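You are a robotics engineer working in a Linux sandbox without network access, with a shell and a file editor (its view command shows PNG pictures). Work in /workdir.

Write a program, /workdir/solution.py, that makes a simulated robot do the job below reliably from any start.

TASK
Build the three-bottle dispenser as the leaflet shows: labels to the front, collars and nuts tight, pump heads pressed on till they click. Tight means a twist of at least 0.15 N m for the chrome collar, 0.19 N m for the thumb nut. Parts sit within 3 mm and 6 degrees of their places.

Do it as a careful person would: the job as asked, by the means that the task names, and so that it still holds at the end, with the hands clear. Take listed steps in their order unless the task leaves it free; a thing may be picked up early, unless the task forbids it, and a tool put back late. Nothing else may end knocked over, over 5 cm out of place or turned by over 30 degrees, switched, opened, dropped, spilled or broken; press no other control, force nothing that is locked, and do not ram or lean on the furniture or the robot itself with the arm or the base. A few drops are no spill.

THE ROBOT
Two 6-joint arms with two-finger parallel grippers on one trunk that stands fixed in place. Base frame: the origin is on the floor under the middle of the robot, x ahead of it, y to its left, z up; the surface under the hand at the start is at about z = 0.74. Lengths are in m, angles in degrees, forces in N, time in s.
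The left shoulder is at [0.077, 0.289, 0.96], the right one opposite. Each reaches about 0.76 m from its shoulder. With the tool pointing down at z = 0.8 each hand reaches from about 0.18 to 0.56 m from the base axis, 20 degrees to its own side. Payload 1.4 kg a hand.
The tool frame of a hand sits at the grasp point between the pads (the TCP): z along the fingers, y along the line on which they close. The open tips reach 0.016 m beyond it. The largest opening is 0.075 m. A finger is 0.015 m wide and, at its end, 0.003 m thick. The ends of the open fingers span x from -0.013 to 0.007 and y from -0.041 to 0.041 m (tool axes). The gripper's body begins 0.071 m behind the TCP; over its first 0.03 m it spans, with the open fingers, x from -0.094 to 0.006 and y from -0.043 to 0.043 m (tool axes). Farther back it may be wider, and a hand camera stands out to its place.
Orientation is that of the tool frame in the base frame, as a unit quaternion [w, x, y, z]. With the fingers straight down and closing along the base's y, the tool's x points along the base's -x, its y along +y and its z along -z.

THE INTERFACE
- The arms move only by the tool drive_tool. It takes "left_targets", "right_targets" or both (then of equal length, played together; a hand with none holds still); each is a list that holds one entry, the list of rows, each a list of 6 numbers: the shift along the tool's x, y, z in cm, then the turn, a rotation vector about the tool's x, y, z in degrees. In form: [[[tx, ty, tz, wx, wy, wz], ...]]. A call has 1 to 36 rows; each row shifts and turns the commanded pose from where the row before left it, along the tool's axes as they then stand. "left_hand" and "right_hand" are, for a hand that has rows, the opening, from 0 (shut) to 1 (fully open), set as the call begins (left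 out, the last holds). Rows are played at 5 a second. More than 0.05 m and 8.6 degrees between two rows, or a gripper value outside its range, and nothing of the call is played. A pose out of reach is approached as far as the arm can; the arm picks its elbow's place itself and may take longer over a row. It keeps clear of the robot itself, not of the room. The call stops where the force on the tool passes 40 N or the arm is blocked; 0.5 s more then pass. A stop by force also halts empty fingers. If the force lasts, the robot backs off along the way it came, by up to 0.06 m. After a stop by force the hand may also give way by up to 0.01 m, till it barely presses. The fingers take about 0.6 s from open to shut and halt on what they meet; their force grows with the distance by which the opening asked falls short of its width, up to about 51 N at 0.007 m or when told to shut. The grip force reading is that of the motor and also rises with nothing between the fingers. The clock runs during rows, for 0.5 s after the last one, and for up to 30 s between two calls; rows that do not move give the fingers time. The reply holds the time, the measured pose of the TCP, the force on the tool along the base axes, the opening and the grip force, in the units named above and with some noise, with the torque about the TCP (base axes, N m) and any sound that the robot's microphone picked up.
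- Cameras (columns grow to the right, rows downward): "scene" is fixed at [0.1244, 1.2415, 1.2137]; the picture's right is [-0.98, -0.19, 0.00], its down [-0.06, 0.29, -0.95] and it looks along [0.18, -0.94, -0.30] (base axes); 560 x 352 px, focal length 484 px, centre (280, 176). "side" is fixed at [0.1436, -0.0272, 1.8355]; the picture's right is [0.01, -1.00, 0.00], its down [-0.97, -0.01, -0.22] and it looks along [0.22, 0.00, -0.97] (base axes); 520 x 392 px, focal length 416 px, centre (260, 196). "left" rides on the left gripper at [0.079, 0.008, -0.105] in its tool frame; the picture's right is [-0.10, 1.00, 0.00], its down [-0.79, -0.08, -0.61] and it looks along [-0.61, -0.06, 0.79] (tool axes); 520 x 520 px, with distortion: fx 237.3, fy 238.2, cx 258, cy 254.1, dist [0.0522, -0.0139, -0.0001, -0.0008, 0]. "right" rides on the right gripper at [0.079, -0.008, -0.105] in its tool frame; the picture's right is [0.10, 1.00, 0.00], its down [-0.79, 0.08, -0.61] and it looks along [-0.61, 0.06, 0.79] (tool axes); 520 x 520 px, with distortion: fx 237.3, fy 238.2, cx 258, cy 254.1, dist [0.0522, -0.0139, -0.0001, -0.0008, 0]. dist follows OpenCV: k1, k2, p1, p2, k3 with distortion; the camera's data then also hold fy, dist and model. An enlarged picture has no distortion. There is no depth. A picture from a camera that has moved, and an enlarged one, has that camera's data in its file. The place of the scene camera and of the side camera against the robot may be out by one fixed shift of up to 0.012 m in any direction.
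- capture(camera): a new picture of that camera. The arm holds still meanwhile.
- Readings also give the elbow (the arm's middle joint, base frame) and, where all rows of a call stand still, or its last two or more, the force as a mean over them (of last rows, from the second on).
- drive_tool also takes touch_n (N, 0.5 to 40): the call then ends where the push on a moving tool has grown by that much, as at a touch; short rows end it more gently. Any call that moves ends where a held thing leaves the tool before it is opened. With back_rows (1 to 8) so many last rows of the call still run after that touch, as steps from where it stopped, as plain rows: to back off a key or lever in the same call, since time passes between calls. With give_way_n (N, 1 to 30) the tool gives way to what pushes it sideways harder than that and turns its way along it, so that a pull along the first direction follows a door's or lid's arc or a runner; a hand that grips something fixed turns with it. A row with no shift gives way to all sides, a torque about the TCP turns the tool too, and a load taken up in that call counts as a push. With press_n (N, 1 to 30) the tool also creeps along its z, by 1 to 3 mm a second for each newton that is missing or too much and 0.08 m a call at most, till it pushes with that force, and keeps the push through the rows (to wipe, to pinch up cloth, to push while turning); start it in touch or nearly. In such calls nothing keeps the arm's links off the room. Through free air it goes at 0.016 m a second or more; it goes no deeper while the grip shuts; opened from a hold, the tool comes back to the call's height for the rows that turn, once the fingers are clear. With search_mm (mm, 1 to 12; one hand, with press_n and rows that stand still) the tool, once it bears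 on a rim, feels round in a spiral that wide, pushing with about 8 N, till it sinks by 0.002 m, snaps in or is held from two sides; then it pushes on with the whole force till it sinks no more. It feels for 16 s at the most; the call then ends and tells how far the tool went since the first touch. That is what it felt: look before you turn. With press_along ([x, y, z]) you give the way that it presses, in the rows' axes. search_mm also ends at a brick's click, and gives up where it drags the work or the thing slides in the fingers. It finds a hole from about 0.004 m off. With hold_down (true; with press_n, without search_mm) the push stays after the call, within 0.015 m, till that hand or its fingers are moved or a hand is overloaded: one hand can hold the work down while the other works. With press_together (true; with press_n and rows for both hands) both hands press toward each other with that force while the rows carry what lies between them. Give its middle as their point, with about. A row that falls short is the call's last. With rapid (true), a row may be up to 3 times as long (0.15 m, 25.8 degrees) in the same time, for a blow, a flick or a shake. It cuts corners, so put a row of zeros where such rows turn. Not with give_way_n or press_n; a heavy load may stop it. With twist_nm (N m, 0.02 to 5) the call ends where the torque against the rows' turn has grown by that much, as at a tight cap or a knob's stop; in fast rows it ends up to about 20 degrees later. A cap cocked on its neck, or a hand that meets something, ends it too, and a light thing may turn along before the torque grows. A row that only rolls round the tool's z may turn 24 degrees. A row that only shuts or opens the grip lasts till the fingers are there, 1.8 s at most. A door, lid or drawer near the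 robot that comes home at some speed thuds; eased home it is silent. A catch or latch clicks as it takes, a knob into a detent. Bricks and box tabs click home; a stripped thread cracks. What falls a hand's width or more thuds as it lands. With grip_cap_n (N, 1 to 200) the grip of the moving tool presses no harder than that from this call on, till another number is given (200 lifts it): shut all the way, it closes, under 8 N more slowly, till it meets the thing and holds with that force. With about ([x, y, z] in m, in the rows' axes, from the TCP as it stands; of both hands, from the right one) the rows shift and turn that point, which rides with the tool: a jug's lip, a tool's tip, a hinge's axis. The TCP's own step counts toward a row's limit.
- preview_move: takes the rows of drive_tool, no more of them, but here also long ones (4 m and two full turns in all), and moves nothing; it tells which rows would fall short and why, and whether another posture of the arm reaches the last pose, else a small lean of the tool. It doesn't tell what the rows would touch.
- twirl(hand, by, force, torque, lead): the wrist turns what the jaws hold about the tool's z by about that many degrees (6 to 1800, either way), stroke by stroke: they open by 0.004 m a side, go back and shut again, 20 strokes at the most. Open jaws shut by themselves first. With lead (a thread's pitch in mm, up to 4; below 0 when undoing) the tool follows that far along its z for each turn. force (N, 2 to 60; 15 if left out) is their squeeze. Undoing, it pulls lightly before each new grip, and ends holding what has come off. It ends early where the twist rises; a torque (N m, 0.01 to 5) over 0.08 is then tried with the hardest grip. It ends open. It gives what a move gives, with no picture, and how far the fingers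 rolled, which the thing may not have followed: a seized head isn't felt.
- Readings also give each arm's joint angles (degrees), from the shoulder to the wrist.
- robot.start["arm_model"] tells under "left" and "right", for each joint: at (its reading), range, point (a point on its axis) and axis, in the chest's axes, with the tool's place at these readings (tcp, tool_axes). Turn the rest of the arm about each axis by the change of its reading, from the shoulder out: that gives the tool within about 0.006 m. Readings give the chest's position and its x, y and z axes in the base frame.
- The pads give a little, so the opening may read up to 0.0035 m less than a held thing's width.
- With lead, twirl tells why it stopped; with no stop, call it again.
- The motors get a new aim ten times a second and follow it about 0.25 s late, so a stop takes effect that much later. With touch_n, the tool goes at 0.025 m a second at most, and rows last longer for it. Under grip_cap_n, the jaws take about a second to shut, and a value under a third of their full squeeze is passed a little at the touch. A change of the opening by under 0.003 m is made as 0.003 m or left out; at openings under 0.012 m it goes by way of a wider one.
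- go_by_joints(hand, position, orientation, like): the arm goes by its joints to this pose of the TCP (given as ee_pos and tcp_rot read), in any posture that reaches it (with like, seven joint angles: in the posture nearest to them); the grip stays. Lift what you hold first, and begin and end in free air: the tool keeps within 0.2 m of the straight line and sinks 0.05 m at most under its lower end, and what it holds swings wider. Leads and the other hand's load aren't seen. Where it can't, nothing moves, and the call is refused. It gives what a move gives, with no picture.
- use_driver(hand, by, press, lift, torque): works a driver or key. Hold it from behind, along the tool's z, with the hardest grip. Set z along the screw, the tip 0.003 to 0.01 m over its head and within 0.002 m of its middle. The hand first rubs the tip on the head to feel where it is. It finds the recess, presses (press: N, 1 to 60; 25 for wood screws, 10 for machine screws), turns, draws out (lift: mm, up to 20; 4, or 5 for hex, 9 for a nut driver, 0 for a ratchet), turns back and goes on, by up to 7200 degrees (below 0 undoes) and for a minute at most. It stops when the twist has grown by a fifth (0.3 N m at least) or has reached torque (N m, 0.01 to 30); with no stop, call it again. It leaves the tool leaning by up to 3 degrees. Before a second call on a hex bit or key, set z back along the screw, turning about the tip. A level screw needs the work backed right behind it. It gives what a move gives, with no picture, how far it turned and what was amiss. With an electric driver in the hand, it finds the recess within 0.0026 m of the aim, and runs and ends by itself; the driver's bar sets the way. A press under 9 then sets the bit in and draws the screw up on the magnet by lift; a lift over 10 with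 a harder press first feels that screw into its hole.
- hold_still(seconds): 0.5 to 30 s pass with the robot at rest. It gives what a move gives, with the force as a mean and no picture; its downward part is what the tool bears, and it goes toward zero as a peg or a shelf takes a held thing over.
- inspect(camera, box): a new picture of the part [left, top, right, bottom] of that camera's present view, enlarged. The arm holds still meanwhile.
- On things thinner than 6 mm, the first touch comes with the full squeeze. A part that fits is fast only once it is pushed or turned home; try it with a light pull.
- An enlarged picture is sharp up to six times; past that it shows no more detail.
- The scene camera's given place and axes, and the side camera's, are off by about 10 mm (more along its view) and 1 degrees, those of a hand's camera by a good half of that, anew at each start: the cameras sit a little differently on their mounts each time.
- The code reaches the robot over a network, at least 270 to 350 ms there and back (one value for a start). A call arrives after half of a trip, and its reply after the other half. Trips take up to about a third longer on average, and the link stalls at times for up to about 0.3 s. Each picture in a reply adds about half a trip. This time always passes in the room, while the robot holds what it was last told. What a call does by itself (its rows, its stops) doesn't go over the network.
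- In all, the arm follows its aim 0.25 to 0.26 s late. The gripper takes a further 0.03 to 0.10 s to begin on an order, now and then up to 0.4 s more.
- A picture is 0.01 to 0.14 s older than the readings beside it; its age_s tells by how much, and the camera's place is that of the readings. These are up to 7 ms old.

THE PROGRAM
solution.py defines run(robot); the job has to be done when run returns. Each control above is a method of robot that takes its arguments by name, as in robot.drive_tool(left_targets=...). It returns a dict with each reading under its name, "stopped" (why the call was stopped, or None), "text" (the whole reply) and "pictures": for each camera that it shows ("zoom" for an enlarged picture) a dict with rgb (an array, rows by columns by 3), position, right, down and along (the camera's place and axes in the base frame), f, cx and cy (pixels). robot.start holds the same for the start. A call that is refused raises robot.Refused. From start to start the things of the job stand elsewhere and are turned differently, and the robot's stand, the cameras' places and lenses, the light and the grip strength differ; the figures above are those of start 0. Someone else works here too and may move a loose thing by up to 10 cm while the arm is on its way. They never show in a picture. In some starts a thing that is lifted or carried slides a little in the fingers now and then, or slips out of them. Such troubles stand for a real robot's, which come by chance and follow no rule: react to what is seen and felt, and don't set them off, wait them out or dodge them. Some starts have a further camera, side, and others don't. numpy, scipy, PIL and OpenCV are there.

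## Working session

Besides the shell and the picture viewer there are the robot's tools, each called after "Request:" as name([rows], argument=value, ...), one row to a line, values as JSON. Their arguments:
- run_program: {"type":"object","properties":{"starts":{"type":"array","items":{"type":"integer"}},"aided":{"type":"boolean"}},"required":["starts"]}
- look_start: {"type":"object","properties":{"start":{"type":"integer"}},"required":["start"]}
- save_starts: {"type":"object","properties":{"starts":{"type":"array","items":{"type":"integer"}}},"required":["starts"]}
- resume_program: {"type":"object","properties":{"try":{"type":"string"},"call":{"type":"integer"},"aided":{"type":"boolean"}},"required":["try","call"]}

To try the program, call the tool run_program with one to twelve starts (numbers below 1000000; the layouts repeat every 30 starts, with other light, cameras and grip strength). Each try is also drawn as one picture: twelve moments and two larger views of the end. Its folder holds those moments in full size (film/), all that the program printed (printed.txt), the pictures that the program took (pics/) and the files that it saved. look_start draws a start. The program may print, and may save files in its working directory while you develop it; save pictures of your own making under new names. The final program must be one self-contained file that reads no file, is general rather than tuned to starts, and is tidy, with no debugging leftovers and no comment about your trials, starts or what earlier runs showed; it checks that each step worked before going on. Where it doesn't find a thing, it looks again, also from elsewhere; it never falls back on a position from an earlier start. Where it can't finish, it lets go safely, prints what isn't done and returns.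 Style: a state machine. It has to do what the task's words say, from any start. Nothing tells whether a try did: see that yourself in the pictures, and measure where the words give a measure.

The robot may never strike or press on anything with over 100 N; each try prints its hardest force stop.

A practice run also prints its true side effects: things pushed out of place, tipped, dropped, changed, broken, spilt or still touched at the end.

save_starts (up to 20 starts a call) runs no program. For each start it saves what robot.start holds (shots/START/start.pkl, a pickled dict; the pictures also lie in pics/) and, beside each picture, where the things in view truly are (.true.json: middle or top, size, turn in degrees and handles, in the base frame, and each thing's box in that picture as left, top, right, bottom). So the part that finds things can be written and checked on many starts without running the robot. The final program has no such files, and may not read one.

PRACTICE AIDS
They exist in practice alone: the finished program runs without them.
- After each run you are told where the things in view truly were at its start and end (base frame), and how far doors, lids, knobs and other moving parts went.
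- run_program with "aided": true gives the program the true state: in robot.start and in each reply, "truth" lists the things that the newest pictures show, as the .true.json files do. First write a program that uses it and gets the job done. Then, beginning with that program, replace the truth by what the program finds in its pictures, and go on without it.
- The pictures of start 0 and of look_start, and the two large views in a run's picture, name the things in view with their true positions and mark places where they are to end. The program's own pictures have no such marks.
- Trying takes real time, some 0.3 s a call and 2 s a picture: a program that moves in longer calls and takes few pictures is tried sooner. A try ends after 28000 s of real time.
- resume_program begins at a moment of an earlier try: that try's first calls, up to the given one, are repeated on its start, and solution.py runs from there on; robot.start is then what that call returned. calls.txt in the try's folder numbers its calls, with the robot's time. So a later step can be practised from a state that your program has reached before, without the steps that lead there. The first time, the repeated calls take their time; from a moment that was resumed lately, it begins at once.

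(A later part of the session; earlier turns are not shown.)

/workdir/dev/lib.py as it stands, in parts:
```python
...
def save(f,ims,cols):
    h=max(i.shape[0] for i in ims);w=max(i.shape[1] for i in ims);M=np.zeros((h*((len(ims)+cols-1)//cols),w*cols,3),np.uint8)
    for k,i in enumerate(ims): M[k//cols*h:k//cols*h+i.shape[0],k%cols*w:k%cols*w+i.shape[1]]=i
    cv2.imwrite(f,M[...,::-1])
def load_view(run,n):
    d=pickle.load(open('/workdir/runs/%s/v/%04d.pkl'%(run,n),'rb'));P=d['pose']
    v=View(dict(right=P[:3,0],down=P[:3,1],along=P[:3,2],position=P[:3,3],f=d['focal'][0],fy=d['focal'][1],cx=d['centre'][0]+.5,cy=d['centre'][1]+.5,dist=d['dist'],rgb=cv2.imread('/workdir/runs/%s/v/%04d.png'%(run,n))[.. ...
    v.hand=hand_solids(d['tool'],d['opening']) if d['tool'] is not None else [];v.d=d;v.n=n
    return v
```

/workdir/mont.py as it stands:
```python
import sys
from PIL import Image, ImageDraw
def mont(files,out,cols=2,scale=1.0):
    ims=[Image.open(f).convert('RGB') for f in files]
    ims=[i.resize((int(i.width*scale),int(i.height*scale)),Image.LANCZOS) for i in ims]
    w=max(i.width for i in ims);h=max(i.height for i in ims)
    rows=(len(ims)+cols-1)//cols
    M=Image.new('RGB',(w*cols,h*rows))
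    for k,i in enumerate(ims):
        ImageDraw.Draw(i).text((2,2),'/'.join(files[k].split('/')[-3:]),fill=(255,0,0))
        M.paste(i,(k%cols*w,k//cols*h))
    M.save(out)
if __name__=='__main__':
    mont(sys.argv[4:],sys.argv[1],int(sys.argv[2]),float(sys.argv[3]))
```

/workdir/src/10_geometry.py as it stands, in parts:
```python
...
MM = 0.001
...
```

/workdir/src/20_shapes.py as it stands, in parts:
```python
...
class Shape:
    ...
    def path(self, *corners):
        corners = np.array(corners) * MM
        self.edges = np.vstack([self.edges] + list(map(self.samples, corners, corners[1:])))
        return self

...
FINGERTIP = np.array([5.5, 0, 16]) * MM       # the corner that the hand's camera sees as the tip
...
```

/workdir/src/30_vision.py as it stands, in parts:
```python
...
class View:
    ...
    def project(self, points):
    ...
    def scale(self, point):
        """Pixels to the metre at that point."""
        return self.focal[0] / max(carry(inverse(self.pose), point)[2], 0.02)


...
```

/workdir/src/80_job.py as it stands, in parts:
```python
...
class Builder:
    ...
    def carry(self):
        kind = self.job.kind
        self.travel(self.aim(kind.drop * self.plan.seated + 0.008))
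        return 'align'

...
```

```bash
cd /workdir && grep -E "STEP|CLICK|LEFT|SEARCH|sweep|tips|== approach|True" runs/018_start4/dev.log | cut -c1-130 | awk '!/STEP/ || NR%2==0' ; sed -n '/== click/,$p' runs/018_start0/dev.log | cut -c1-250; grep -iE "click|crack|thud|sound" runs/018_start*/calls.txt runs/018_start*/dev.log | grep -v CLICK | cut -c1-250| head -20
```

```text
  tips False [  2.7 -14.4 150.7]
  tips False [  2.7 -14.4 150.7]
  tips False [  2.7 -14.4 150.7]
  tips True [  2.6 -14.1 149.8]
  tips True [  2.6 -14.1 149.6]
  tips True [  3.6 -15.4 142.8]
  tips True [  3.6 -15.4 142.7]
== approach @46 130s real98 bottle -62 left pitch/roll [8. 0.] az-75 seat cost0.3
  LEFT -0.8 sank 20.8 [[0.42, 0.037], 0.746, -90.0, 1]
== approach @77 186s real171 pump -62 right pitch/roll [23.  0.] az60 seat cost2.6
  LEFT -1.4 sank 67.6 [[0.421, 0.038], 0.776, -103.0, 1]
== approach @100 238s real231 collar -62 right pitch/roll [23.  0.] az-75 seat cost2.7
  LEFT 5.0 sank 29.3 [[0.422, 0.04], 0.846, 45.0, 1]
  LEFT 4.4 sank 0.4 [[0.422, 0.04], 0.846, 45.0, 1]
  SEARCH 
  LEFT -0.4 sank 0.3 [[0.421, 0.037], 0.841, 45.0, 0]
  sweep [131.4  59.4 -36.6]
  STROKE 7 turned 23 True [[0.42, 0.038], 0.835, 17.0, 0] [[0.42, 0.1], 0.74, -90.0, 0]
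  STEP 6 lag 6.1 T 0.53 [0.835, 13.0] [-92.0, 1] -90.0
  STEP 12 lag 7.5 T 0.78 [0.835, 12.0] [-92.0, 1] -90.0
  STEP 18 lag 8.3 T 0.99 [0.835, 8.0] [-92.0, 1] -90.0
  STEP 24 lag 9.0 T 1.05 [0.835, 5.0] [-92.0, 1] -90.0
  STEP 30 lag 9.5 T 1.23 [0.835, 1.0] [-92.0, 1] -90.0
  STEP 36 lag 8.7 T 1.01 [0.835, -2.0] [-92.0, 1] -90.0
  STEP 42 lag 8.4 T 0.91 [0.835, -3.0] [-92.0, 1] -90.0
  STEP 48 lag 7.4 T 0.75 [0.835, -4.0] [-92.0, 1] -90.0
== approach @174 417s real534 plate 0 left pitch/roll [0. 0.] az-90 seat cost1.1
  LEFT 3.6 sank 40.3 [[0.419, 0.099], 0.834, -90.0, 1]
  LEFT 1.1 sank 2.5 [[0.419, 0.099], 0.832, -90.0, 0]
== approach @196 469s real603 nut -116 left pitch/roll [16.  0.] az-105 seat cost2.1
  LEFT 0.2 sank 10.6 [[0.419, -0.016], 0.843, -55.0, 0]
  sweep [  20.1  -75.9 -139.9]
  STROKE 0 turned 8 True [[0.419, -0.016], 0.843, -62.0, 0] [[0.42, 0.1], 0.74, -90.0, 0]
  STROKE 11 turned 21 True [[0.419, -0.016], 0.838, 165.0, 0] [[0.42, 0.1], 0.74, -90.0, 0]
  STROKE 15 turned 127 True [[0.419, -0.016], 0.836, -57.0, 0] [[0.42, 0.1], 0.74, -90.0, 0]
  STEP 3 lag 4.6 T 0.20   
  STEP 9 lag 5.3 T 0.28   
  STEP 15 lag 6.1 T 0.39   
  STEP 21 lag 6.7 T 0.49   
  STEP 27 lag 7.4 T 0.70   
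  STEP 33 lag 8.1 T 0.84   
  STEP 39 lag 8.9 T 0.92   
  STEP 45 lag 8.2 T 0.82   
  STEP 51 lag 7.9 T 0.72   
  STEP 57 lag 6.9 T 0.57   
  STEP 63 lag 5.5 T 0.36   
== approach @305 750s real1140 head -62 right pitch/roll [23.  0.] az30 seat cost1.0
  LEFT -0.7 sank 5.6 [[0.41, 0.038], 0.87, -91.0, 1]
  CLICK 8 [[0.41, 0.038], 0.869, -91.0, 1] [[0.419, 0.038], 0.776, -109.0, 0]
  CLICK 12 [[0.412, 0.039], 0.868, -91.0, 0] [[0.42, 0.038], 0.776, -109.0, 1]
  CLICK 16 [[0.412, 0.039], 0.867, -91.0, 0] [[0.421, 0.039], 0.776, -110.0, 1]
  CLICK 21 [[0.412, 0.039], 0.863, -91.0, 0] [[0.421, 0.039], 0.775, -109.0, 1]
  CLICK 27 [[0.412, 0.04], 0.863, -91.0, 0] [[0.421, 0.039], 0.775, -109.0, 0]
== click @288 726s real1040 head -62
 #289 730s r n10 [0. 0. 0.] press=8 F [-0.3 -0.3  7.7] T [0.0, -0.02, 0.03] w24.8 f52   
  v290 head q0.93 n98 sh0.76 d [-0.1 -0.   0.1 -0.  -0.1  0. ] at [  0.  -62.6 129.1] tilt0.2 yaw-0.0 vs truth [-0.5 -0.6  0.1] yaw -0 (tilt 1)
  CLICK 8 [[0.361, -0.012], 0.869, -90.0, 1] [[0.371, -0.012], 0.776, -107.0, 0]
 #291 733s r n10 [0. 0. 0.] press=12 F [-0.3 -0.6 11.6] T [-0.02, 0.0, 0.05] w24.8 f51   
  v292 head q0.93 n98 sh0.76 d [-0.  -0.1  0.   0.1  0.1 -0. ] at [  0.2 -62.7 128.2] tilt0.2 yaw-0.0 vs truth [-0.3 -0.7  0.2] yaw -0 (tilt 1)
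  CLICK 12 [[0.361, -0.012], 0.868, -90.0, 1] [[0.371, -0.012], 0.776, -107.0, 0]
 #293 736s r n10 [0. 0. 0.] press=16 F [-1.4 -1.4 14.3] T [-0.02, -0.05, 0.03] w24.8 f50   
  v294 head q0.88 n92 sh0.76 d [ 0.2  0.1 -0.2 -0.1  0.1 -0.1] at [  0.5 -62.8 124.4] tilt0.3 yaw-0.1 vs truth [ 0.  -0.8 -0.6] yaw -0 (tilt 1)
  CLICK 16 [[0.361, -0.012], 0.865, -90.0, 1] [[0.371, -0.012], 0.776, -107.0, 0]
 #295 740s r n10 [0. 0. 0.] press=21 F [-1.9 -1.8 20.3] T [0.01, 0.0, 0.02] w24.8 f51  {'heard': 'snap'} 
  v296 head q0.90 n94 sh0.76 d [ 0.  -0.  -0.   0.1  0.2 -0. ] at [  0.4 -62.1 121.8] tilt0.3 yaw-0.1 vs truth [-0.1 -1.1 -1.2] yaw -0 (tilt 1)
  CLICK 21 [[0.361, -0.011], 0.863, -90.0, 1] [[0.371, -0.012], 0.775, -107.0, 0]
 #297 743s r n10 [0. 0. 0.] press=27 F [-2.9 -2.5 25.7] T [0.0, -0.02, 0.03] w24.8 f51   
  v298 head q0.90 n94 sh0.76 d [-0.2 -0.1  0.3  0.  -0.   0. ] at [  0.  -62.7 119.4] tilt0.3 yaw-0.1 vs truth [-1.5 -1.7 -3.6] yaw -0 (tilt 1)
  CLICK 27 [[0.362, -0.011], 0.863, -90.0, 1] [[0.371, -0.011], 0.775, -107.0, 0]
== release @298 743s real1095 head -62
 #299 745s r n2 [0. 0. 0.] grip=200 open=0.48 F [-0.8 -0.8  5.4] T [0.02, 0.04, 0.01] w35.5 f0   
 #300 747s r n5 [ -6.2  -1.3 -26.1]  F [ 0.3  0.2 -0.8] T [0.02, -0.01, 0.02] w35.5 f0   
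== verify @300 747s real1099 head -62
  v301 stand q0.71 n217 sh0.68 d [ 0.7 -0.5  0.3 -0.  -0.  -0.2] at [ 0.7 -0.5  0.3] tilt0.0 yaw-0.2 
  v302 head q0.93 n129 sh1.00 d [ 0.9  0.9  4.8  0.1 -0.2 -0.1] at [  0.9 -61.8 124.2] tilt0.5 yaw-0.1 vs truth [ 0.4 -0.8  0.2] yaw -0 (tilt 0)
== choose @302 747s real1101 head -62
runs/018_start0/dev.log:== click @288 726s real1040 head -62
runs/018_start3/dev.log:== click @304 783s real1224 head -62
runs/018_start4/dev.log:== click @322 790s real1192 head -62
```

```bash
cd /workdir && grep -vE "^  v[0-9]+ stand" runs/018_start1/dev.log | sed -n '/== approach @4/,$p' | cut -c1-175 | head -150
```

```text
== approach @46 125s real92 bottle -62 left pitch/roll [30.  0.] az-30 seat cost1.0
 #47 131s r n21 [  -5.  -316.4  -93.6] open=1 F [ 0.1 -0.3  0.7] T [0.02, 0.0, 0.03] w75.0 f0   
 #48 137s l n22 [-131.3 -180.3  166.8] open=0.504 F [-0.3  0.1  0.8] T [0.02, 0.03, 0.02] w38.0 f0   
  v49 bottle q0.89 n203 sh1.00 d [ 0.2  0.2 -0.7  0.   0.  -0.3] at [-73.8 203.2  -0.7] tilt0.0 yaw-16.3 vs truth [ 0.2  0.2 -0.7] yaw -0 (tilt 0)
== grip @49 137s real100 bottle -62
 #50 140s l n11 [15.2 -0.4 26.1]  F [0.1 0.1 0.7] T [0.03, 0.04, 0.04] w38.0 f0   
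  v51 bottle q0.89 n201 sh0.99 d [-0.5  0.3  0.1  0.   0.  -0. ] at [-74.3 203.6  -0.7] tilt0.0 yaw-16.4 vs truth [-0.3  0.6 -0.7] yaw -0 (tilt 0)
 #52 143s l n5 [0. 0. 0.] grip=200 open=0 F [-2.2 -0.2  1.7] T [0.04, 0.01, 0.03] w23.1 f58   
 #53 145s l n6 [-15.4   0.5 -25.4]  F [ 0.2 -0.2 -2.6] T [0.02, -0.01, 0.0] w23.1 f57   
  v54 bottle q0.82 n170 sh0.91 d [-0.3  0.1  0.9 -0.3 -0.4 -0.2] at [-76.1 203.1  24.9] tilt0.4 yaw-16.7 vs truth [-0.1  0.1  1.9] yaw 0 (tilt 1)
== carry @54 145s real108 bottle -62
 #55 153s l n29 [-234.1 -161.9   96.5]  F [ 2.  -1.5 -1.4] T [0.01, 0.02, 0.01] w23.1 f58   
== align @55 153s real116 bottle -62
  v57 bottle q0.85 n177 sh0.91 d [ 0.  -0.1 -0.   0.2  0.2 -0.1] at [ -9.1 -58.5  26.9] tilt1.7 yaw-0.5 vs truth [-2.1  1.5  1.9] yaw 0 (tilt 2)
  miss [-9.1  3.5 20.9  1.1  1.3 -0.5]
 #58 156s l n8 [-6.   2.2  2.6]  F [ 1.2 -1.1 -1.1] T [0.02, 0.04, 0.04] w23.1 f57   
  v60 bottle q0.84 n173 sh0.91 d [-0.2  0.1  0.2 -0.  -0.2 -0. ] at [ -0.1 -62.1  30.6] tilt0.2 yaw0.1 vs truth [-1.1  0.9  0.6] yaw 0 (tilt 0)
  miss [-0.1 -0.1 24.6 -0.1 -0.2  0.1]
== insert @60 156s real123 bottle -62
 #61 162s l n17 [0. 0. 0.] press=4 F [-1.1  0.8  1.8] T [0.02, 0.04, 0.02] w23.1 f57   
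  v62 bottle q0.81 n135 sh0.73 d [ 0.1 -0.  -0.1  0.   0.1  0. ] at [  0.3 -62.8   6.6] tilt0.4 yaw-0.0 vs truth [-0.7  0.2  0.6] yaw -0 (tilt 0)
  LEFT 0.6 sank 23.9 [[0.521, -0.013], 0.746, -90.0, 0]
== release @62 162s real129 bottle -62
 #63 164s l n2 [0. 0. 0.] grip=200 open=0.451 F [-1.9  1.5 -0.5] T [0.04, 0.04, 0.01] w34.1 f0   
 #64 166s l n7 [-22.6  -0.6 -34.3]  F [ 0.2 -0.  -1.1] T [-0.01, 0.0, 0.03] w34.1 f0   
== verify @64 166s real132 bottle -62
  v66 bottle q0.83 n155 sh0.82 d [ 0.1  0.2 -0.4 -0.2  0.1  0.1] at [  0.4 -62.6   6.2] tilt0.4 yaw0.1 vs truth [-0.6  0.4  0.2] yaw 0 (tilt 0)
== choose @66 166s real134 bottle -62
== approach @66 166s real134 pump -62 right pitch/roll [36.  0.] az0 seat cost3.5
 #67 175s l n29 [ 233.2  493.5 -166.1] open=1 F [0.3 0.2 0.6] T [0.03, 0.02, 0.06] w74.8 f0   
 #68 181s r n24 [-249.1  243.9  211.9] open=0.373 F [ 0.4 -0.1  1.1] T [0.01, -0.01, 0.02] w27.5 f0   
  v69 pump q0.93 n68 sh0.36 d [-0.8 -3.9 -2.6  0.   0.   0. ] at [ 129.2 -351.9    3.4] tilt0.0 yaw0.0 vs truth [-0.8 -3.9 -2.6] yaw 0 (tilt 0)
== grip @69 181s real144 pump -62
 #70 184s r n11 [17.1  0.9 20.7]  F [-1.1  0.1  0.5] T [0.03, 0.01, 0.03] w27.5 f0   
  v71 pump q0.84 n61 sh0.35 d [ 0.3  0.1 -0.6  0.   0.   0. ] at [ 129.5 -351.8    2.9] tilt0.0 yaw0.0 vs truth [-0.5 -3.8 -3.1] yaw 0 (tilt 0)
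 #72 188s r n11 [ 1.1 -0.8  0.9]  F [ 0.  -0.2  0.6] T [0.0, 0.05, 0.03] w27.5 f0   
 #73 190s r n5 [0. 0. 0.] grip=200 open=0 F [-0.3 -0.4  5.9] T [-0.11, 0.12, 0.01] w6.4 f57   
 #74 194s r n13 [-51.   -1.5 -62.5]  F [ 0.2 -0.1 -1.2] T [-0.03, -0.02, 0.02] w6.5 f57   
  v75 pump q0.90 n146 sh0.79 d [-0.6  3.1  0.7  0.2 -2.  -0.7] at [ 135.2 -350.4   77.6] tilt2.3 yaw-0.9 vs truth [ 2.2 -3.4 -0.4] yaw 0 (tilt 1)
== carry @75 194s real156 pump -62
 #76 200s r n22 [ 49.4 310.7 -70.3]  F [2.7 1.9 0.3] T [-0.05, 0.06, 0.01] w6.5 f57   
== align @76 200s real163 pump -62
  v78 pump q0.90 n148 sh0.79 d [-0.1 -0.  -0.2  0.3 -0.6 -0.1] at [  0.7 -62.3 105.1] tilt0.2 yaw15.0 vs truth [0.7 0.7 1.1] yaw 0 (tilt 3)
  v78 bottle q0.74 n72 sh0.35 d [ 1.5 -0.8 -0.   0.   0.   0.1] at [  1.5 -62.8   6. ] tilt0.0 yaw0.1 vs truth [ 0.5  0.2 -0. ] yaw 0 (tilt 0)
  miss [-0.6  0.7 69.1 -0.   0.2  0. ]
 #79 203s r n8 [-2.2 -0.7 -2. ]  F [1.8 1.3 0.6] T [0.01, 0.05, 0.04] w6.5 f57   
  v81 pump q0.88 n145 sh0.79 d [ 0.5  0.2 -0.8 -0.8  2.2  0.1] at [  0.3 -62.2 109.6] tilt2.1 yaw15.2 vs truth [-1.7 -0.2  0.6] yaw 0 (tilt 3)
  v81 bottle q0.74 n72 sh0.35 d [ 0.1 -0.9 -0.1  0.   0.  -0.2] at [  0.1 -62.9   5.9] tilt0.0 yaw-0.2 vs truth [-0.9  0.1 -0.1] yaw -0 (tilt 0)
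  miss [ 0.3  0.7 73.6  0.2  2.1  0.2]
 #82 207s r n8 [ 4.  -0.2 -1.1]  F [2.4 1.9 0.3] T [-0.03, 0.07, 0.04] w6.4 f57   
  v84 pump q0.85 n142 sh0.81 d [ 0.5  0.1 -0.5 -0.   0.2 -0. ] at [ -0.5 -62.3 107. ] tilt0.4 yaw14.8 vs truth [ 0.5 -0.3 -0. ] yaw 0 (tilt 1)
  v84 bottle q0.72 n69 sh0.35 d [ 0.1 -0.8 -0.1  0.   0.  -0.2] at [  0.1 -62.8   5.9] tilt0.0 yaw-0.2 vs truth [-0.9  0.2 -0.1] yaw -0 (tilt 0)
  miss [-0.4  0.6 71.  -0.3  0.3 -0.2]
== insert @84 207s real176 pump -62
 #85 216s r n35 [0. 0. 0.] press=4 F [-0.6 -0.3  2.3] T [-0.04, 0.11, 0.03] w6.4 f57   
  v86 pump q0.79 n54 sh0.33 d [-0.9 -0.4 -0.4  1.2 -2.9 -0.2] at [  6.1 -60.2  34.4] tilt3.2 yaw14.3 vs truth [ 4.1  0.8 -1.6] yaw 0 (tilt 1)
  LEFT -1.6 sank 72.3 [[0.522, -0.011], 0.776, -75.0, 1]
== release @86 216s real190 pump -62
 #87 218s r n2 [0. 0. 0.] grip=200 open=0.32 F [-1.6 -0.8  0.9] T [0.01, 0.02, 0.01] w24.4 f0   
 #88 220s r n7 [-25.3  -0.4 -30.9]  F [-0.   0.4 -0.9] T [0.05, 0.0, -0.01] w24.4 f0   
== verify @88 220s real193 pump -62
  v90 pump q0.90 n103 sh0.57 d [-1.6 -1.2  2.  -0.   0.3  0. ] at [  4.4 -61.4  36.4] tilt2.9 yaw14.3 vs truth [4.4 1.6 0.4] yaw 0 (tilt 0)
== choose @90 220s real194 pump -62
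== approach @90 220s real196 collar -62 right pitch/roll [30.  0.] az30 seat cost3.4
 #91 229s r n24 [ 153.2 -268.7   45.8] open=0.608 F [ 0.2 -0.2  1.2] T [0.05, 0.0, 0.02] w45.4 f0   
  v92 collar q0.99 n109 sh1.00 d [-2.4 -1.4 -3.7  0.   0.   0. ] at [ -31.4 -349.4   -3.7] tilt0.0 yaw-20.0 vs truth [-2.4 -1.4 -3.7] yaw 0 (tilt 0)
== grip @92 229s real201 collar -62
 #93 233s r n11 [18.8 -3.3 20.7]  F [-0.1  0.   0.8] T [0.0, 0.07, 0.04] w45.4 f0   
  v94 collar q0.98 n109 sh1.00 d [-0.2  0.4 -0.5  0.   0.   0. ] at [ -31.7 -349.    -4.2] tilt0.0 yaw-20.0 vs truth [-2.7 -1.  -4.2] yaw 0 (tilt 0)
 #95 235s r n5 [0. 0. 0.] grip=200 open=0 F [-0.4 -0.2  1.1] T [-0.01, -0.01, 0.05] w0.0 f44   
 #96 237s r n6 [-14.1  -0.5 -20.7]  F [-0.   0.2 -1.4] T [0.0, -0.02, 0.02] w0.0 f43   
  v97 collar q0.49 n34 sh0.63 d [ 0.9  0.5  1.3  0.3 -1.9  0. ] at [ -28.5 -349.2   18.4] tilt1.9 yaw-20.0 vs truth [-15.5  -7.2  18.4] yaw 0 (tilt 0)
== carry @97 237s real209 collar -62
 #98 244s r n25 [-208.1  243.8  -13. ]  F [1.1 0.8 0.6] T [0.0, 0.04, 0.04] w0.0 f44   
== align @98 244s real213 collar -62
  v100 collar q0.07 n5 sh0.64 d [ 0.6  0.2  0.6  0.  -0.1  0.1] at [  2.2 -62.8 140.1] tilt0.2 yaw15.3 
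  miss [ 1.3 -1.3 44.9 -0.2  0.2  0.2]
 #101 248s r n8 [1.3 1.8 1.2]  F [ 2.2  0.8 -0.2] T [0.04, 0.01, 0.03] w0.0 f44   
  v103 collar q0.09 n7 sh0.72 d [-1.8 -1.4 -1.7  0.1 -0.  -0.1] at [ -2.9 -64.9 131.5] tilt0.5 yaw14.7 
  miss [-1.5 -1.2 38.4  0.   0.5 -0.2]
 #104 252s r n9 [-4.3  0.3 -3.1]  F [1.9 0.9 0.6] T [0.02, 0.02, 0.02] w0.0 f43   
  v106 collar q0.08 n6 sh0.66 d [-0.6 -0.6 -1.   0.5 -0.5  0. ] at [  1.3 -60.7 140. ] tilt1.3 yaw15.2 
  miss [ 2.2  1.3 46.3  0.2 -0.5  0.2]
 #107 255s r n8 [ 3.5 -0.   1.4]  F [1.8 0.9 0.5] T [-0.05, 0.01, 0.04] w0.0 f43   
  v109 collar q0.07 n5 sh0.62 d [-0.3  0.6  2.  -0.8  1.  -0.1] at [ -0.8 -62.4 140.9] tilt1.4 yaw14.9 
  miss [-0.6 -0.7 44.2  0.   0.2  0. ]
 #110 259s r n8 [-0.2  0.3  1.6]  F [1.8 0.4 0.7] T [0.0, 0.03, 0.03] w0.0 f44   
  v112 collar q0.04 n3 sh0.64 d [-0.1 -0.1 -0.4  0.2 -0.2  0. ] at [ -0.2 -62.2 136.1] tilt0.4 yaw14.9 
  miss [-0.1 -0.  41.8 -0.3 -0.  -0.1]
== insert @112 259s real228 collar -62
 #113 265s r n23 [0. 0. 0.] press=4 F [-1.  -0.8  3.6] T [-0.01, -0.04, -0.02] w0.0 f44   
  v114 collar q0.07 n5 sh0.62 d [ 0.5  0.9  2.1 -0.9  0.9 -0. ] at [  5.9 -57.6 121.3] tilt0.6 yaw14.8 
  LEFT 18.1 sank 17.6 [[0.535, -0.122], 0.74, -115.0, 0]
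 #115 270s r n16 [0. 0. 0.] press=4 F [-1.2 -0.8  4.9] T [-0.01, -0.04, 0.03] w0.0 f43   
  v116 collar q0.07 n5 sh0.62 d [ 0.9  1.   2.  -0.8  0.8 -0. ] at [  6.5 -56.8 120.9] tilt0.7 yaw14.8 
  LEFT 17.8 sank 0.3 [[0.535, -0.122], 0.74, -115.0, 0]
 #117 288s r n5 [0. 0. 0.] press=8 search=4 F [-1.6 -0.7  8.6] T [-0.01, 0.02, -0.01] w0.0 f43  {'the right tool went since the first touch': [0.0026, -0.0016, -0.0003]} 
  SEARCH 
 #118 292s r n16 [0. 0. 0.] press=4 F [-1.3  0.5  5. ] T [0.01, -0.05, 0.0] w0.0 f44   
  v119 collar q0.10 n7 sh0.61 d [ 1.1  0.5  2.5 -0.3 -0.   0.2] at [  7.8 -63.2 120.5] tilt2.6 yaw14.5 
  LEFT 17.0 sank -0.9 [[0.535, -0.122], 0.74, -115.0, 0]
 #120 310s r n5 [0. 0. 0.] press=8 search=4 F [-1.6  0.   8.6] T [-0.02, 0.01, 0.04] w0.0 f43  {'the right tool went since the first touch': [0.0012, 0.0, -0.0001]} 
  SEARCH 
 #121 314s r n16 [0. 0. 0.] press=4 F [-1.3  0.9  5. ] T [0.05, -0.02, -0.02] w0.0 f44   
  v122 collar q0.10 n7 sh0.61 d [ 0.5  0.5  2.7 -0.6  0.6  0. ] at [  5.1 -63.1 120.4] tilt2.1 yaw14.6 
  LEFT 16.7 sank -0.3 [[0.535, -0.122], 0.74, -115.0, 0]
 #123 332s r n5 [0. 0. 0.] press=8 search=4 F [-1.3  0.3  8.6] T [0.02, 0.01, -0.04] w0.0 f44  {'the right tool went since the first touch': [-0.0007, -0.0002, -0.0003]} 
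  SEARCH 
== fasten @123 332s real347 collar -62
  sweep [ 92.1  44.1 -27.9]
 #124 336s r n15 [ 2.6 12.6  2.7] grip=32 twist=0.2 open=0 F [-1.5 -0.4  8.3] T [0.01, 0.02, 0.0] w0.0 f44   
 #125 341s r n19 [ -4.3 -14.5  -1.4] open=0.581 F [-2.1 -0.6 -0.4] T [0.0, -0.03, 0.0] w43.5 f0   
  v126 collar q0.22 n19 sh0.77 d [ 2.7 -0.7 -0.4  0.   0.   0. ] at [  2.7 -62.7 117.3] tilt0.0 yaw0.0 
  STROKE 0 turned 71 False [[0.535, -0.122], 0.74, -115.0, 0] [[0.52, 0.05], 0.74, -90.0, 0]
 #127 347s r n20 [ 2.6 14.9  2.4] grip=32 twist=0.2 open=0 F [-2.9 -2.3  0.1] T [0.02, 0.02, 0.01] w0.0 f44   
 #128 352s r n19 [ -4.3 -14.5  -1.4] open=0.581 F [-3.2 -1.1 -0.8] T [-0.03, 0.01, -0.02] w43.5 f0   
  v129 collar q0.27 n24 sh0.81 d [2.5 1.  3.2 0.  0.  0. ] at [  2.5 -61.  120.9] tilt0.0 yaw0.0 
  STROKE 1 turned 117 False [[0.535, -0.122], 0.74, -115.0, 0] [[0.52, 0.05], 0.74, -90.0, 0]
 #130 359s r n20 [ 2.6 14.9  2.4] grip=32 twist=0.2 open=0 F [-2.6 -2.6 -0.7] T [0.01, 0.01, 0.04] w0.0 f44   
 #131 364s r n19 [ -4.3 -14.5  -1.4] open=0.581 F [-3.  -1.4 -0.5] T [0.02, -0.02, -0.02] w43.5 f0   
  v132 collar q0.35 n39 sh1.00 d [-0.2  0.4  3.2  0.   0.   0. ] at [ -0.2 -61.6 121. ] tilt0.0 yaw0.0 
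  STROKE 2 turned 117 False [[0.535, -0.122], 0.74, -115.0, 0] [[0.52, 0.05], 0.74, -90.0, 0]
 #133 372s r n20 [ 2.6 14.9  2.4] grip=32 twist=0.2 open=0 F [-4.2 -1.   1.8] T [0.08, -0.02, 0.06] w6.3 f36   
 #134 377s r n19 [ -4.4 -14.5  -1.4] open=0.581 F [1.  1.1 0.4] T [-0.03, -0.03, 0.03] w43.3 f0   
  v135 collar q0.30 n30 sh0.90 d [-0.1  0.2  2.7  0.   0.   0. ] at [ -0.1 -61.8 120.4] tilt0.0 yaw0.0 
  STROKE 3 turned 119 False [[0.535, -0.122], 0.74, -115.0, 0] [[0.52, 0.05], 0.74, -90.0, 0]
 #136 384s r n20 [ 2.6 14.9  2.4] grip=32 twist=0.2 open=0 F [-2.9 -0.7  1.4] T [0.07, -0.01, 0.0] w6.7 f30   
 #137 389s r n19 [ -4.3 -14.5  -1.4] open=0.581 F [-3.5 -1.9 -0.9] T [-0.02, -0.04, -0.04] w43.7 f0   
  v138 collar q0.33 n36 sh1.00 d [-1.4 -0.3  3.6  0.   0.   0. ] at [ -1.4 -62.3 121.3] tilt0.0 yaw0.0 
  STROKE 4 turned 118 False [[0.535, -0.122], 0.74, -115.0, 0] [[0.52, 0.05], 0.74, -90.0, 0]
 #139 396s r n20 [ 2.6 14.9  2.4] grip=32 twist=0.2 open=0 F [-2.7 -0.5  0.6] T [0.14, 0.0, 0.06] w6.4 f50   
 #140 401s r n19 [ -4.3 -14.5  -1.4] open=0.581 F [-3.1 -1.7 -0.4] T [0.01, -0.04, -0.01] w43.5 f0   
  v141 collar q0.34 n37 sh1.00 d [-1.5  0.6  2.8  0.   0.   0. ] at [ -1.5 -61.4 120.5] tilt0.0 yaw0.0 
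  STROKE 5 turned 117 False [[0.535, -0.122], 0.74, -115.0, 0] [[0.52, 0.05], 0.74, -90.0, 0]
 #142 407s r n20 [ 2.6 14.9  2.4] grip=32 twist=0.2 open=0 F [-1.8 -1.7 -1. ] T [0.01, 0.01, 0.04] w0.0 f44   
 #143 412s r n19 [ -4.3 -14.5  -1.4] open=0.581 F [-4.2 -1.2 -0.5] T [0.01, -0.02, 0.0] w43.6 f0   
  v144 collar q0.38 n42 sh1.00 d [-1.6  1.3  3.4  0.   0.   0. ] at [ -1.6 -60.7 121.1] tilt0.0 yaw0.0 
  STROKE 6 turned 117 False [[0.535, -0.122], 0.74, -115.0, 0] [[0.52, 0.05], 0.74, -90.0, 0]
 #145 419s r n20 [ 2.6 14.9  2.4] grip=32 twist=0.2 open=0 F [-3.4 -3.  -0.6] T [0.05, -0.01, 0.03] w0.0 f44   
 #146 424s r n19 [ -4.3 -14.5  -1.4] open=0.581 F [-2.8 -1.  -0.8] T [-0.02, 0.0, -0.05] w43.2 f0   
  v147 collar q0.35 n39 sh1.00 d [-0.2  0.4  3.3  0.   0.   0. ] at [ -0.2 -61.6 121. ] tilt0.0 yaw0.0 
  STROKE 7 turned 117 False [[0.535, -0.122], 0.74, -115.0, 0] [[0.52, 0.05], 0.74, -90.0, 0]
 #148 431s r n20 [ 2.6 14.9  2.4] grip=32 twist=0.2 open=0 F [-1.7 -0.5 -0.4] T [0.08, 0.01, 0.03] w6.0 f51   
 #149 436s r n19 [ -4.3 -14.5  -1.4] open=0.581 F [-4.2 -1.4 -0.9] T [-0.03, -0.01, -0.01] w44.0 f0   
  v150 collar q0.34 n37 sh1.00 d [-0.8  2.2  1.3  0.   0.   0. ] at [ -0.8 -59.8 119. ] tilt0.0 yaw0.0 
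  STROKE 8 turned 117 False [[0.535, -0.122], 0.74, -115.0, 0] [[0.52, 0.05], 0.74, -90.0, 0]
 #151 443s r n20 [ 2.6 14.9  2.4] grip=32 twist=0.2 open=0 F [ 1.1  1.1 -0.5] T [0.05, 0.01, 0.04] w0.0 f0   
 #152 448s r n19 [ -4.3 -14.5  -1.4] open=0.581 F [-3.4 -2.1 -0.5] T [-0.04, -0.01, -0.05] w43.2 f0   
  v153 collar q0.37 n41 sh1.00 d [-1.6 -1.8  3.3  0.   0.   0. ] at [ -1.6 -63.8 121. ] tilt0.0 yaw0.0 
  STROKE 9 turned 118 False [[0.535, -0.122], 0.74, -115.0, 0] [[0.52, 0.05], 0.74, -90.0, 0]
```

```bash
cd /workdir && sed -n '1,/== approach @4/p' runs/018_start1/dev.log | grep -v "^ #" | cut -c1-150; python3 mont.py pics/a.png 4 0.9 runs/018_start1/v/00{44,46,71,75,92,94,97,51}.png 2>&1 | tail -1; ls runs/018_start1/v | head -60 | tr '\n' ' '
```

```text
== find_stand @0 0s real0
== calibrate @0 0s real0
  v3 stand q0.75 n280 sh0.80 d [ -2.2 -11.5  -0.1  -1.    0.9  -0.1] at [ -2.2 -11.5  -0.1] tilt1.4 yaw-0.1 
  v5 stand q0.82 n368 sh1.00 d [ 2.9  4.5 -4.1 -1.   1.4  0.2] at [ 2.9  4.5 -4.1] tilt1.7 yaw0.2 
  v7 stand q0.85 n295 sh0.78 d [ 0.8  1.   0.   0.  -0.2  0. ] at [0.8 1.  0. ] tilt0.2 yaw0.0 
  v9 stand q0.78 n337 sh0.97 d [-0.4  0.3 -0.2 -0.1 -0.   0.1] at [-0.4  0.3 -0.2] tilt0.1 yaw0.1 
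  v11 stand q0.82 n382 sh1.00 d [-0.3 -0.3 -0.1 -0.   0.1 -0. ] at [-0.3 -0.3 -0.1] tilt0.1 yaw-0.0 
  v13 stand q0.74 n281 sh0.82 d [-0.4 -0.6 -0.  -0.1  0.1 -0.1] at [-0.4 -0.6 -0. ] tilt0.1 yaw-0.1 
  v15 stand q0.86 n247 sh0.86 d [-0.4 -1.1 -1.8 -0.1  0.2 -0.1] at [-0.4 -1.1 -1.8] tilt0.2 yaw-0.1 
  v18 stand q0.76 n340 sh0.96 d [-2.2 13.8 15.3  1.6 -2.   2.9] at [-2.2 13.8 15.3] tilt2.6 yaw2.9 
  v20 stand q0.83 n172 sh0.61 d [ 8.5  2.6  0.1 -0.2 -0.6  0.1] at [8.5 2.6 0.1] tilt0.6 yaw0.1 
  v22 stand q0.72 n284 sh0.84 d [-1.7 -1.2  1.9  0.3 -0.  -0.2] at [-1.7 -1.2  1.9] tilt0.3 yaw-0.2 
  v24 stand q0.76 n357 sh1.00 d [ 1.9  0.1  0.9  0.1  0.  -0.3] at [1.9 0.1 0.9] tilt0.1 yaw-0.3 
  v26 stand q0.82 n365 sh1.00 d [ 0.4  0.9 -0.7 -0.2  0.6 -0. ] at [ 0.4  0.9 -0.7] tilt0.6 yaw-0.0 
  v28 stand q0.84 n371 sh1.00 d [ 0.8 -0.8 -2.2 -0.3  0.3 -0.1] at [ 0.8 -0.8 -2.2] tilt0.4 yaw-0.1 
  v30 stand q0.84 n257 sh0.69 d [-1.3 -2.1 -1.  -0.3  0.3 -0. ] at [-1.3 -2.1 -1. ] tilt0.4 yaw-0.0 
  tips True [ -5.7 -16.3 147. ]
  tips True [ -5.6 -16.3 146.8]
  tips False [  1.6 -22.2 138.4]
  tips False [  1.6 -22.2 138.4]
  tips False [  1.6 -22.2 138.4]
  tips False [  1.6 -22.2 138.4]
  tips False [  1.6 -22.2 138.4]
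== choose @46 125s real92
== approach @46 125s real92 bottle -62 left pitch/roll [30.  0.] az-30 seat cost1.0
0003.jpg 0003.pkl 0003.png 0005.jpg 0005.pkl 0005.png 0007.jpg 0007.pkl 0007.png 0009.jpg 0009.pkl 0009.png 0011.jpg 0011.pkl 0011.png 0013.jpg 0013.pkl 0013.png 0015.jpg 0015.pkl 0015.png 0018.jpg 0018.pkl 0018.png 0020.jpg 0020.pkl 0020.png 0022.jpg 0022.pkl 0022.png 0024.jpg 0024.pkl 0024.png 0026.jpg 0026.pkl 0026.png 0028.jpg 0028.pkl 0028.png 0030.jpg 0030.pkl 0030.png 0033.pkl 0033.png 0035.pkl 0035.png 0038.pkl 0038.png 0040.pkl 0040.png 0042.pkl 0042.png 0044.pkl 0044.png 0046.pkl 0046.png 0049.jpg 0049.pkl 0049.png 0051.jpg 
```

View /workdir/pics/a.png

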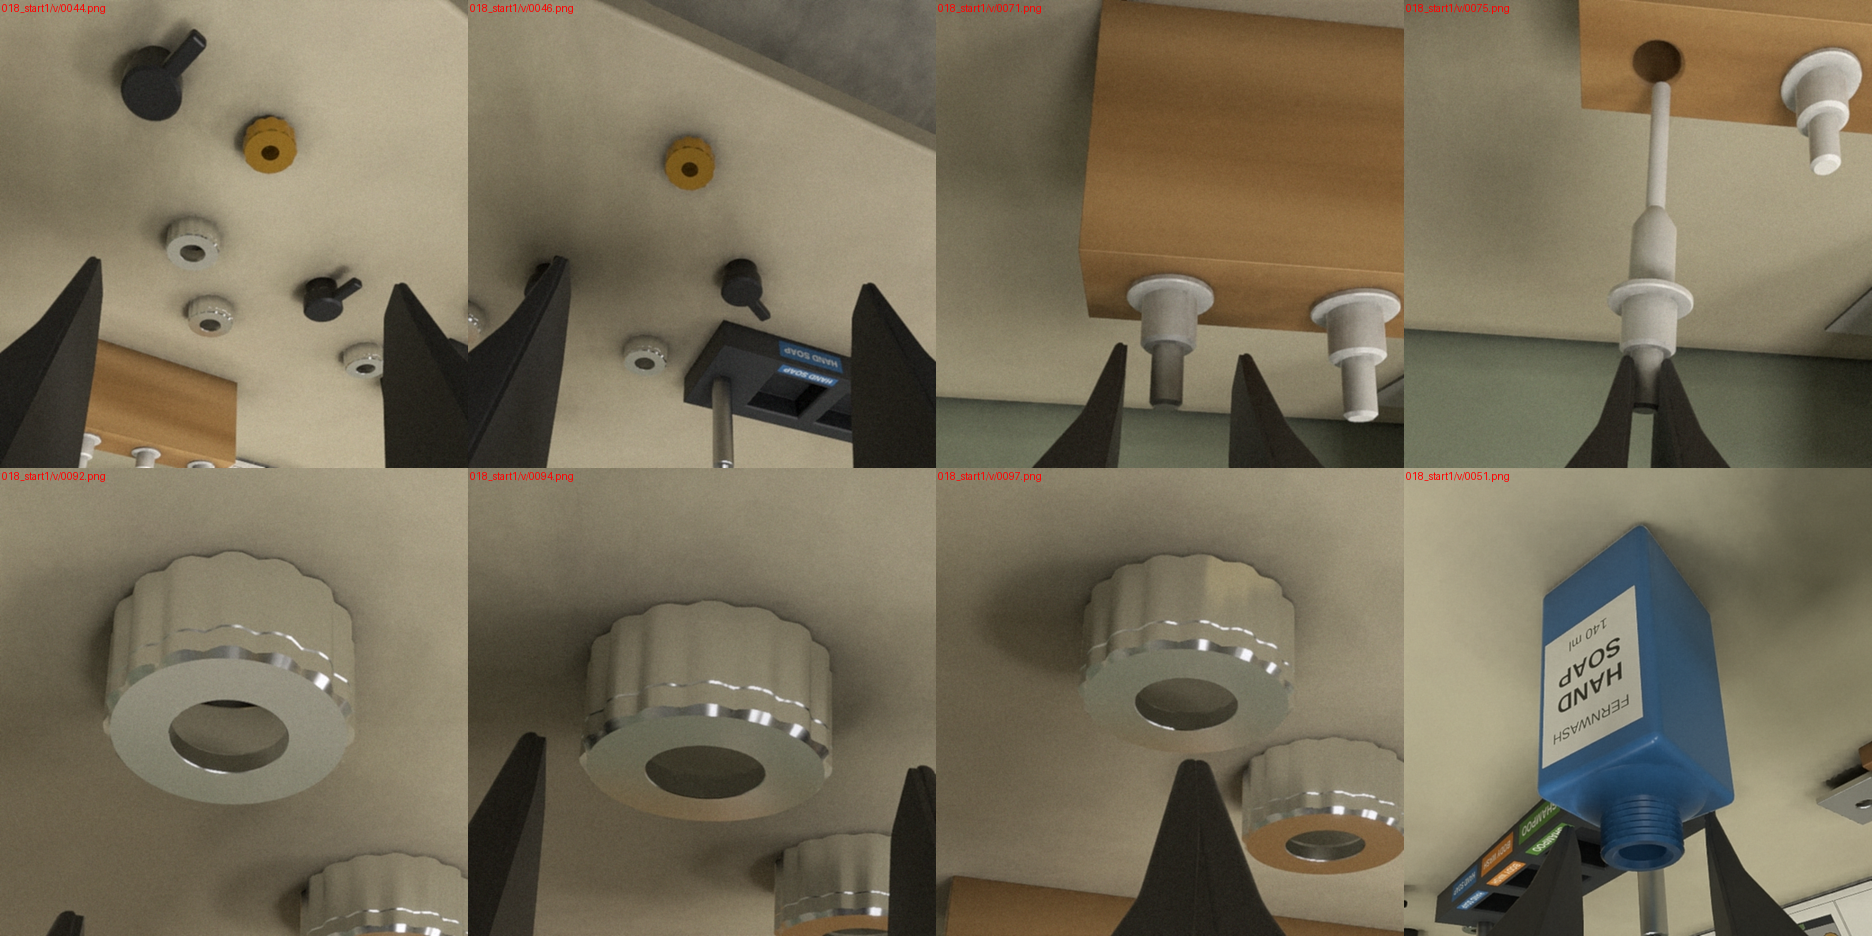

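```bash
cd /workdir/dev && cat > t8.py <<'E'
from lib import *
import os,re
ims=[]
for s in (0,1,3,4):
  R='018_start%d'%s
  for f in sorted(glob.glob(f'../runs/{R}/v/00[345]*.png'))[:20]:
    if os.path.exists(f[:-3]+'jpg'):continue
    n=int(f[-8:-4]);v=load_view(R,n);tool=v.d['tool'];op=v.d['opening']
    tips=carry(tool,np.array([(FINGERTIP + (0, op / 2, 0)) * (1, side, 1) for side in (-1, 1)]));sc=v.scale(tips[0])
    out=[]
    for e,inw in zip(v.project(tips),(1,-1)):
        reach, fine = int(16 * MM * sc), 8
        corner = np.maximum(e.round().astype(int) - reach, 0)
        patch = v.light[corner[1]:corner[1] + 2 * reach, corner[0]:corner[0] + 2 * reach].max(2)
        patch = cv2.resize(patch, None, fx=fine, fy=fine, interpolation=cv2.INTER_CUBIC)
        dark, light = np.percentile(patch[-fine:], 5), np.median(patch)
        labels = cv2.connectedComponents((patch < (dark + light) / 2).astype(np.uint8))[1]
        rows, columns = np.nonzero(labels == labels[-1, patch[-1].argmin()])
        across = columns[rows == rows.min() + int(1.5 * MM * sc * fine)]
        out.append('d/l %.2f top %.1f w %.1f'%(dark/light,(rows.min()/fine-reach)/sc/MM,np.ptp(across)/fine/sc/MM if len(across) else -1))
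        if n in(44,46,33,38): ims.append(cv2.resize(v.rgb[corner[1]:corner[1] + 2 * reach, corner[0]:corner[0] + 2 * reach],(300,300),interpolation=cv2.INTER_CUBIC))
    print(s,n,'%.1f'%(op*1e3),'%.1f'%(sc*MM),out)
save('../pics/a.png',ims,6)
E
python3 t8.py
```

```text
0 33 75.1 4.2 ['d/l 0.05 top 1.6 w 4.4', 'd/l 0.06 top 0.8 w 4.0']
0 35 75.1 4.2 ['d/l 0.06 top 0.1 w 4.3', 'd/l 0.06 top 0.1 w 4.0']
0 38 75.1 4.3 ['d/l 0.08 top -0.1 w 4.5', 'd/l 0.04 top 2.0 w 4.1']
0 40 75.1 4.3 ['d/l 0.04 top 1.6 w 4.1', 'd/l 0.03 top -15.8 w 0.6']
0 42 75.1 4.3 ['d/l 0.07 top 1.6 w 4.1', 'd/l 0.03 top 2.0 w 4.1']
0 44 75.1 4.3 ['d/l 0.05 top 0.2 w 4.0', 'd/l 0.04 top 0.3 w 4.0']
1 33 75.0 4.2 ['d/l 0.07 top 1.0 w 4.3', 'd/l 0.06 top 0.1 w 4.1']
1 35 75.0 4.2 ['d/l 0.06 top 0.2 w 4.2', 'd/l 0.09 top -0.1 w 3.9']
1 38 75.0 4.3 ['d/l 0.12 top 8.8 w 4.2', 'd/l 0.05 top 9.5 w 4.3']
1 40 75.0 4.3 ['d/l 0.09 top 8.8 w 4.1', 'd/l 0.04 top 9.5 w 4.3']
1 42 75.0 4.3 ['d/l 0.08 top 8.8 w 4.1', 'd/l 0.04 top 9.5 w 4.3']
1 44 75.0 4.3 ['d/l 0.07 top 8.8 w 3.9', 'd/l 0.03 top 9.5 w 4.3']
1 46 75.0 4.3 ['d/l 0.07 top 5.0 w 9.5', 'd/l 0.03 top 9.5 w 4.3']
3 33 74.9 4.1 ['d/l 0.04 top 3.2 w 4.1', 'd/l 0.09 top 14.2 w 2.2']
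3 35 74.9 4.1 ['d/l 0.09 top 3.1 w 4.0', 'd/l 0.04 top 2.7 w 4.3']
3 37 74.9 4.1 ['d/l 0.07 top 0.1 w 4.1', 'd/l 0.07 top 0.1 w 4.3']
3 40 74.9 4.3 ['d/l 0.08 top 0.5 w 4.0', 'd/l 0.04 top 1.0 w 4.1']
3 42 74.9 4.3 ['d/l 0.08 top -0.1 w 3.9', 'd/l 0.04 top 0.2 w 4.1']
4 33 75.0 4.1 ['d/l 0.04 top 1.0 w 4.1', 'd/l 0.07 top 9.6 w 4.0']
4 35 75.0 4.1 ['d/l 0.03 top 1.1 w 4.1', 'd/l 0.05 top -0.6 w 15.3']
4 37 75.0 4.1 ['d/l 0.03 top 1.1 w 4.1', 'd/l 0.05 top -0.6 w 15.2']
4 39 75.0 4.1 ['d/l 0.07 top 1.1 w 4.0', 'd/l 0.04 top -0.6 w 4.2']
4 41 75.0 4.1 ['d/l 0.07 top 0.1 w 4.1', 'd/l 0.04 top 0.0 w 4.2']
4 44 75.0 4.3 ['d/l 0.05 top 1.5 w 4.1', 'd/l 0.04 top 3.2 w 4.2']
4 46 75.0 4.3 ['d/l 0.07 top -0.1 w 4.0', 'd/l 0.03 top 0.2 w 4.1']
```

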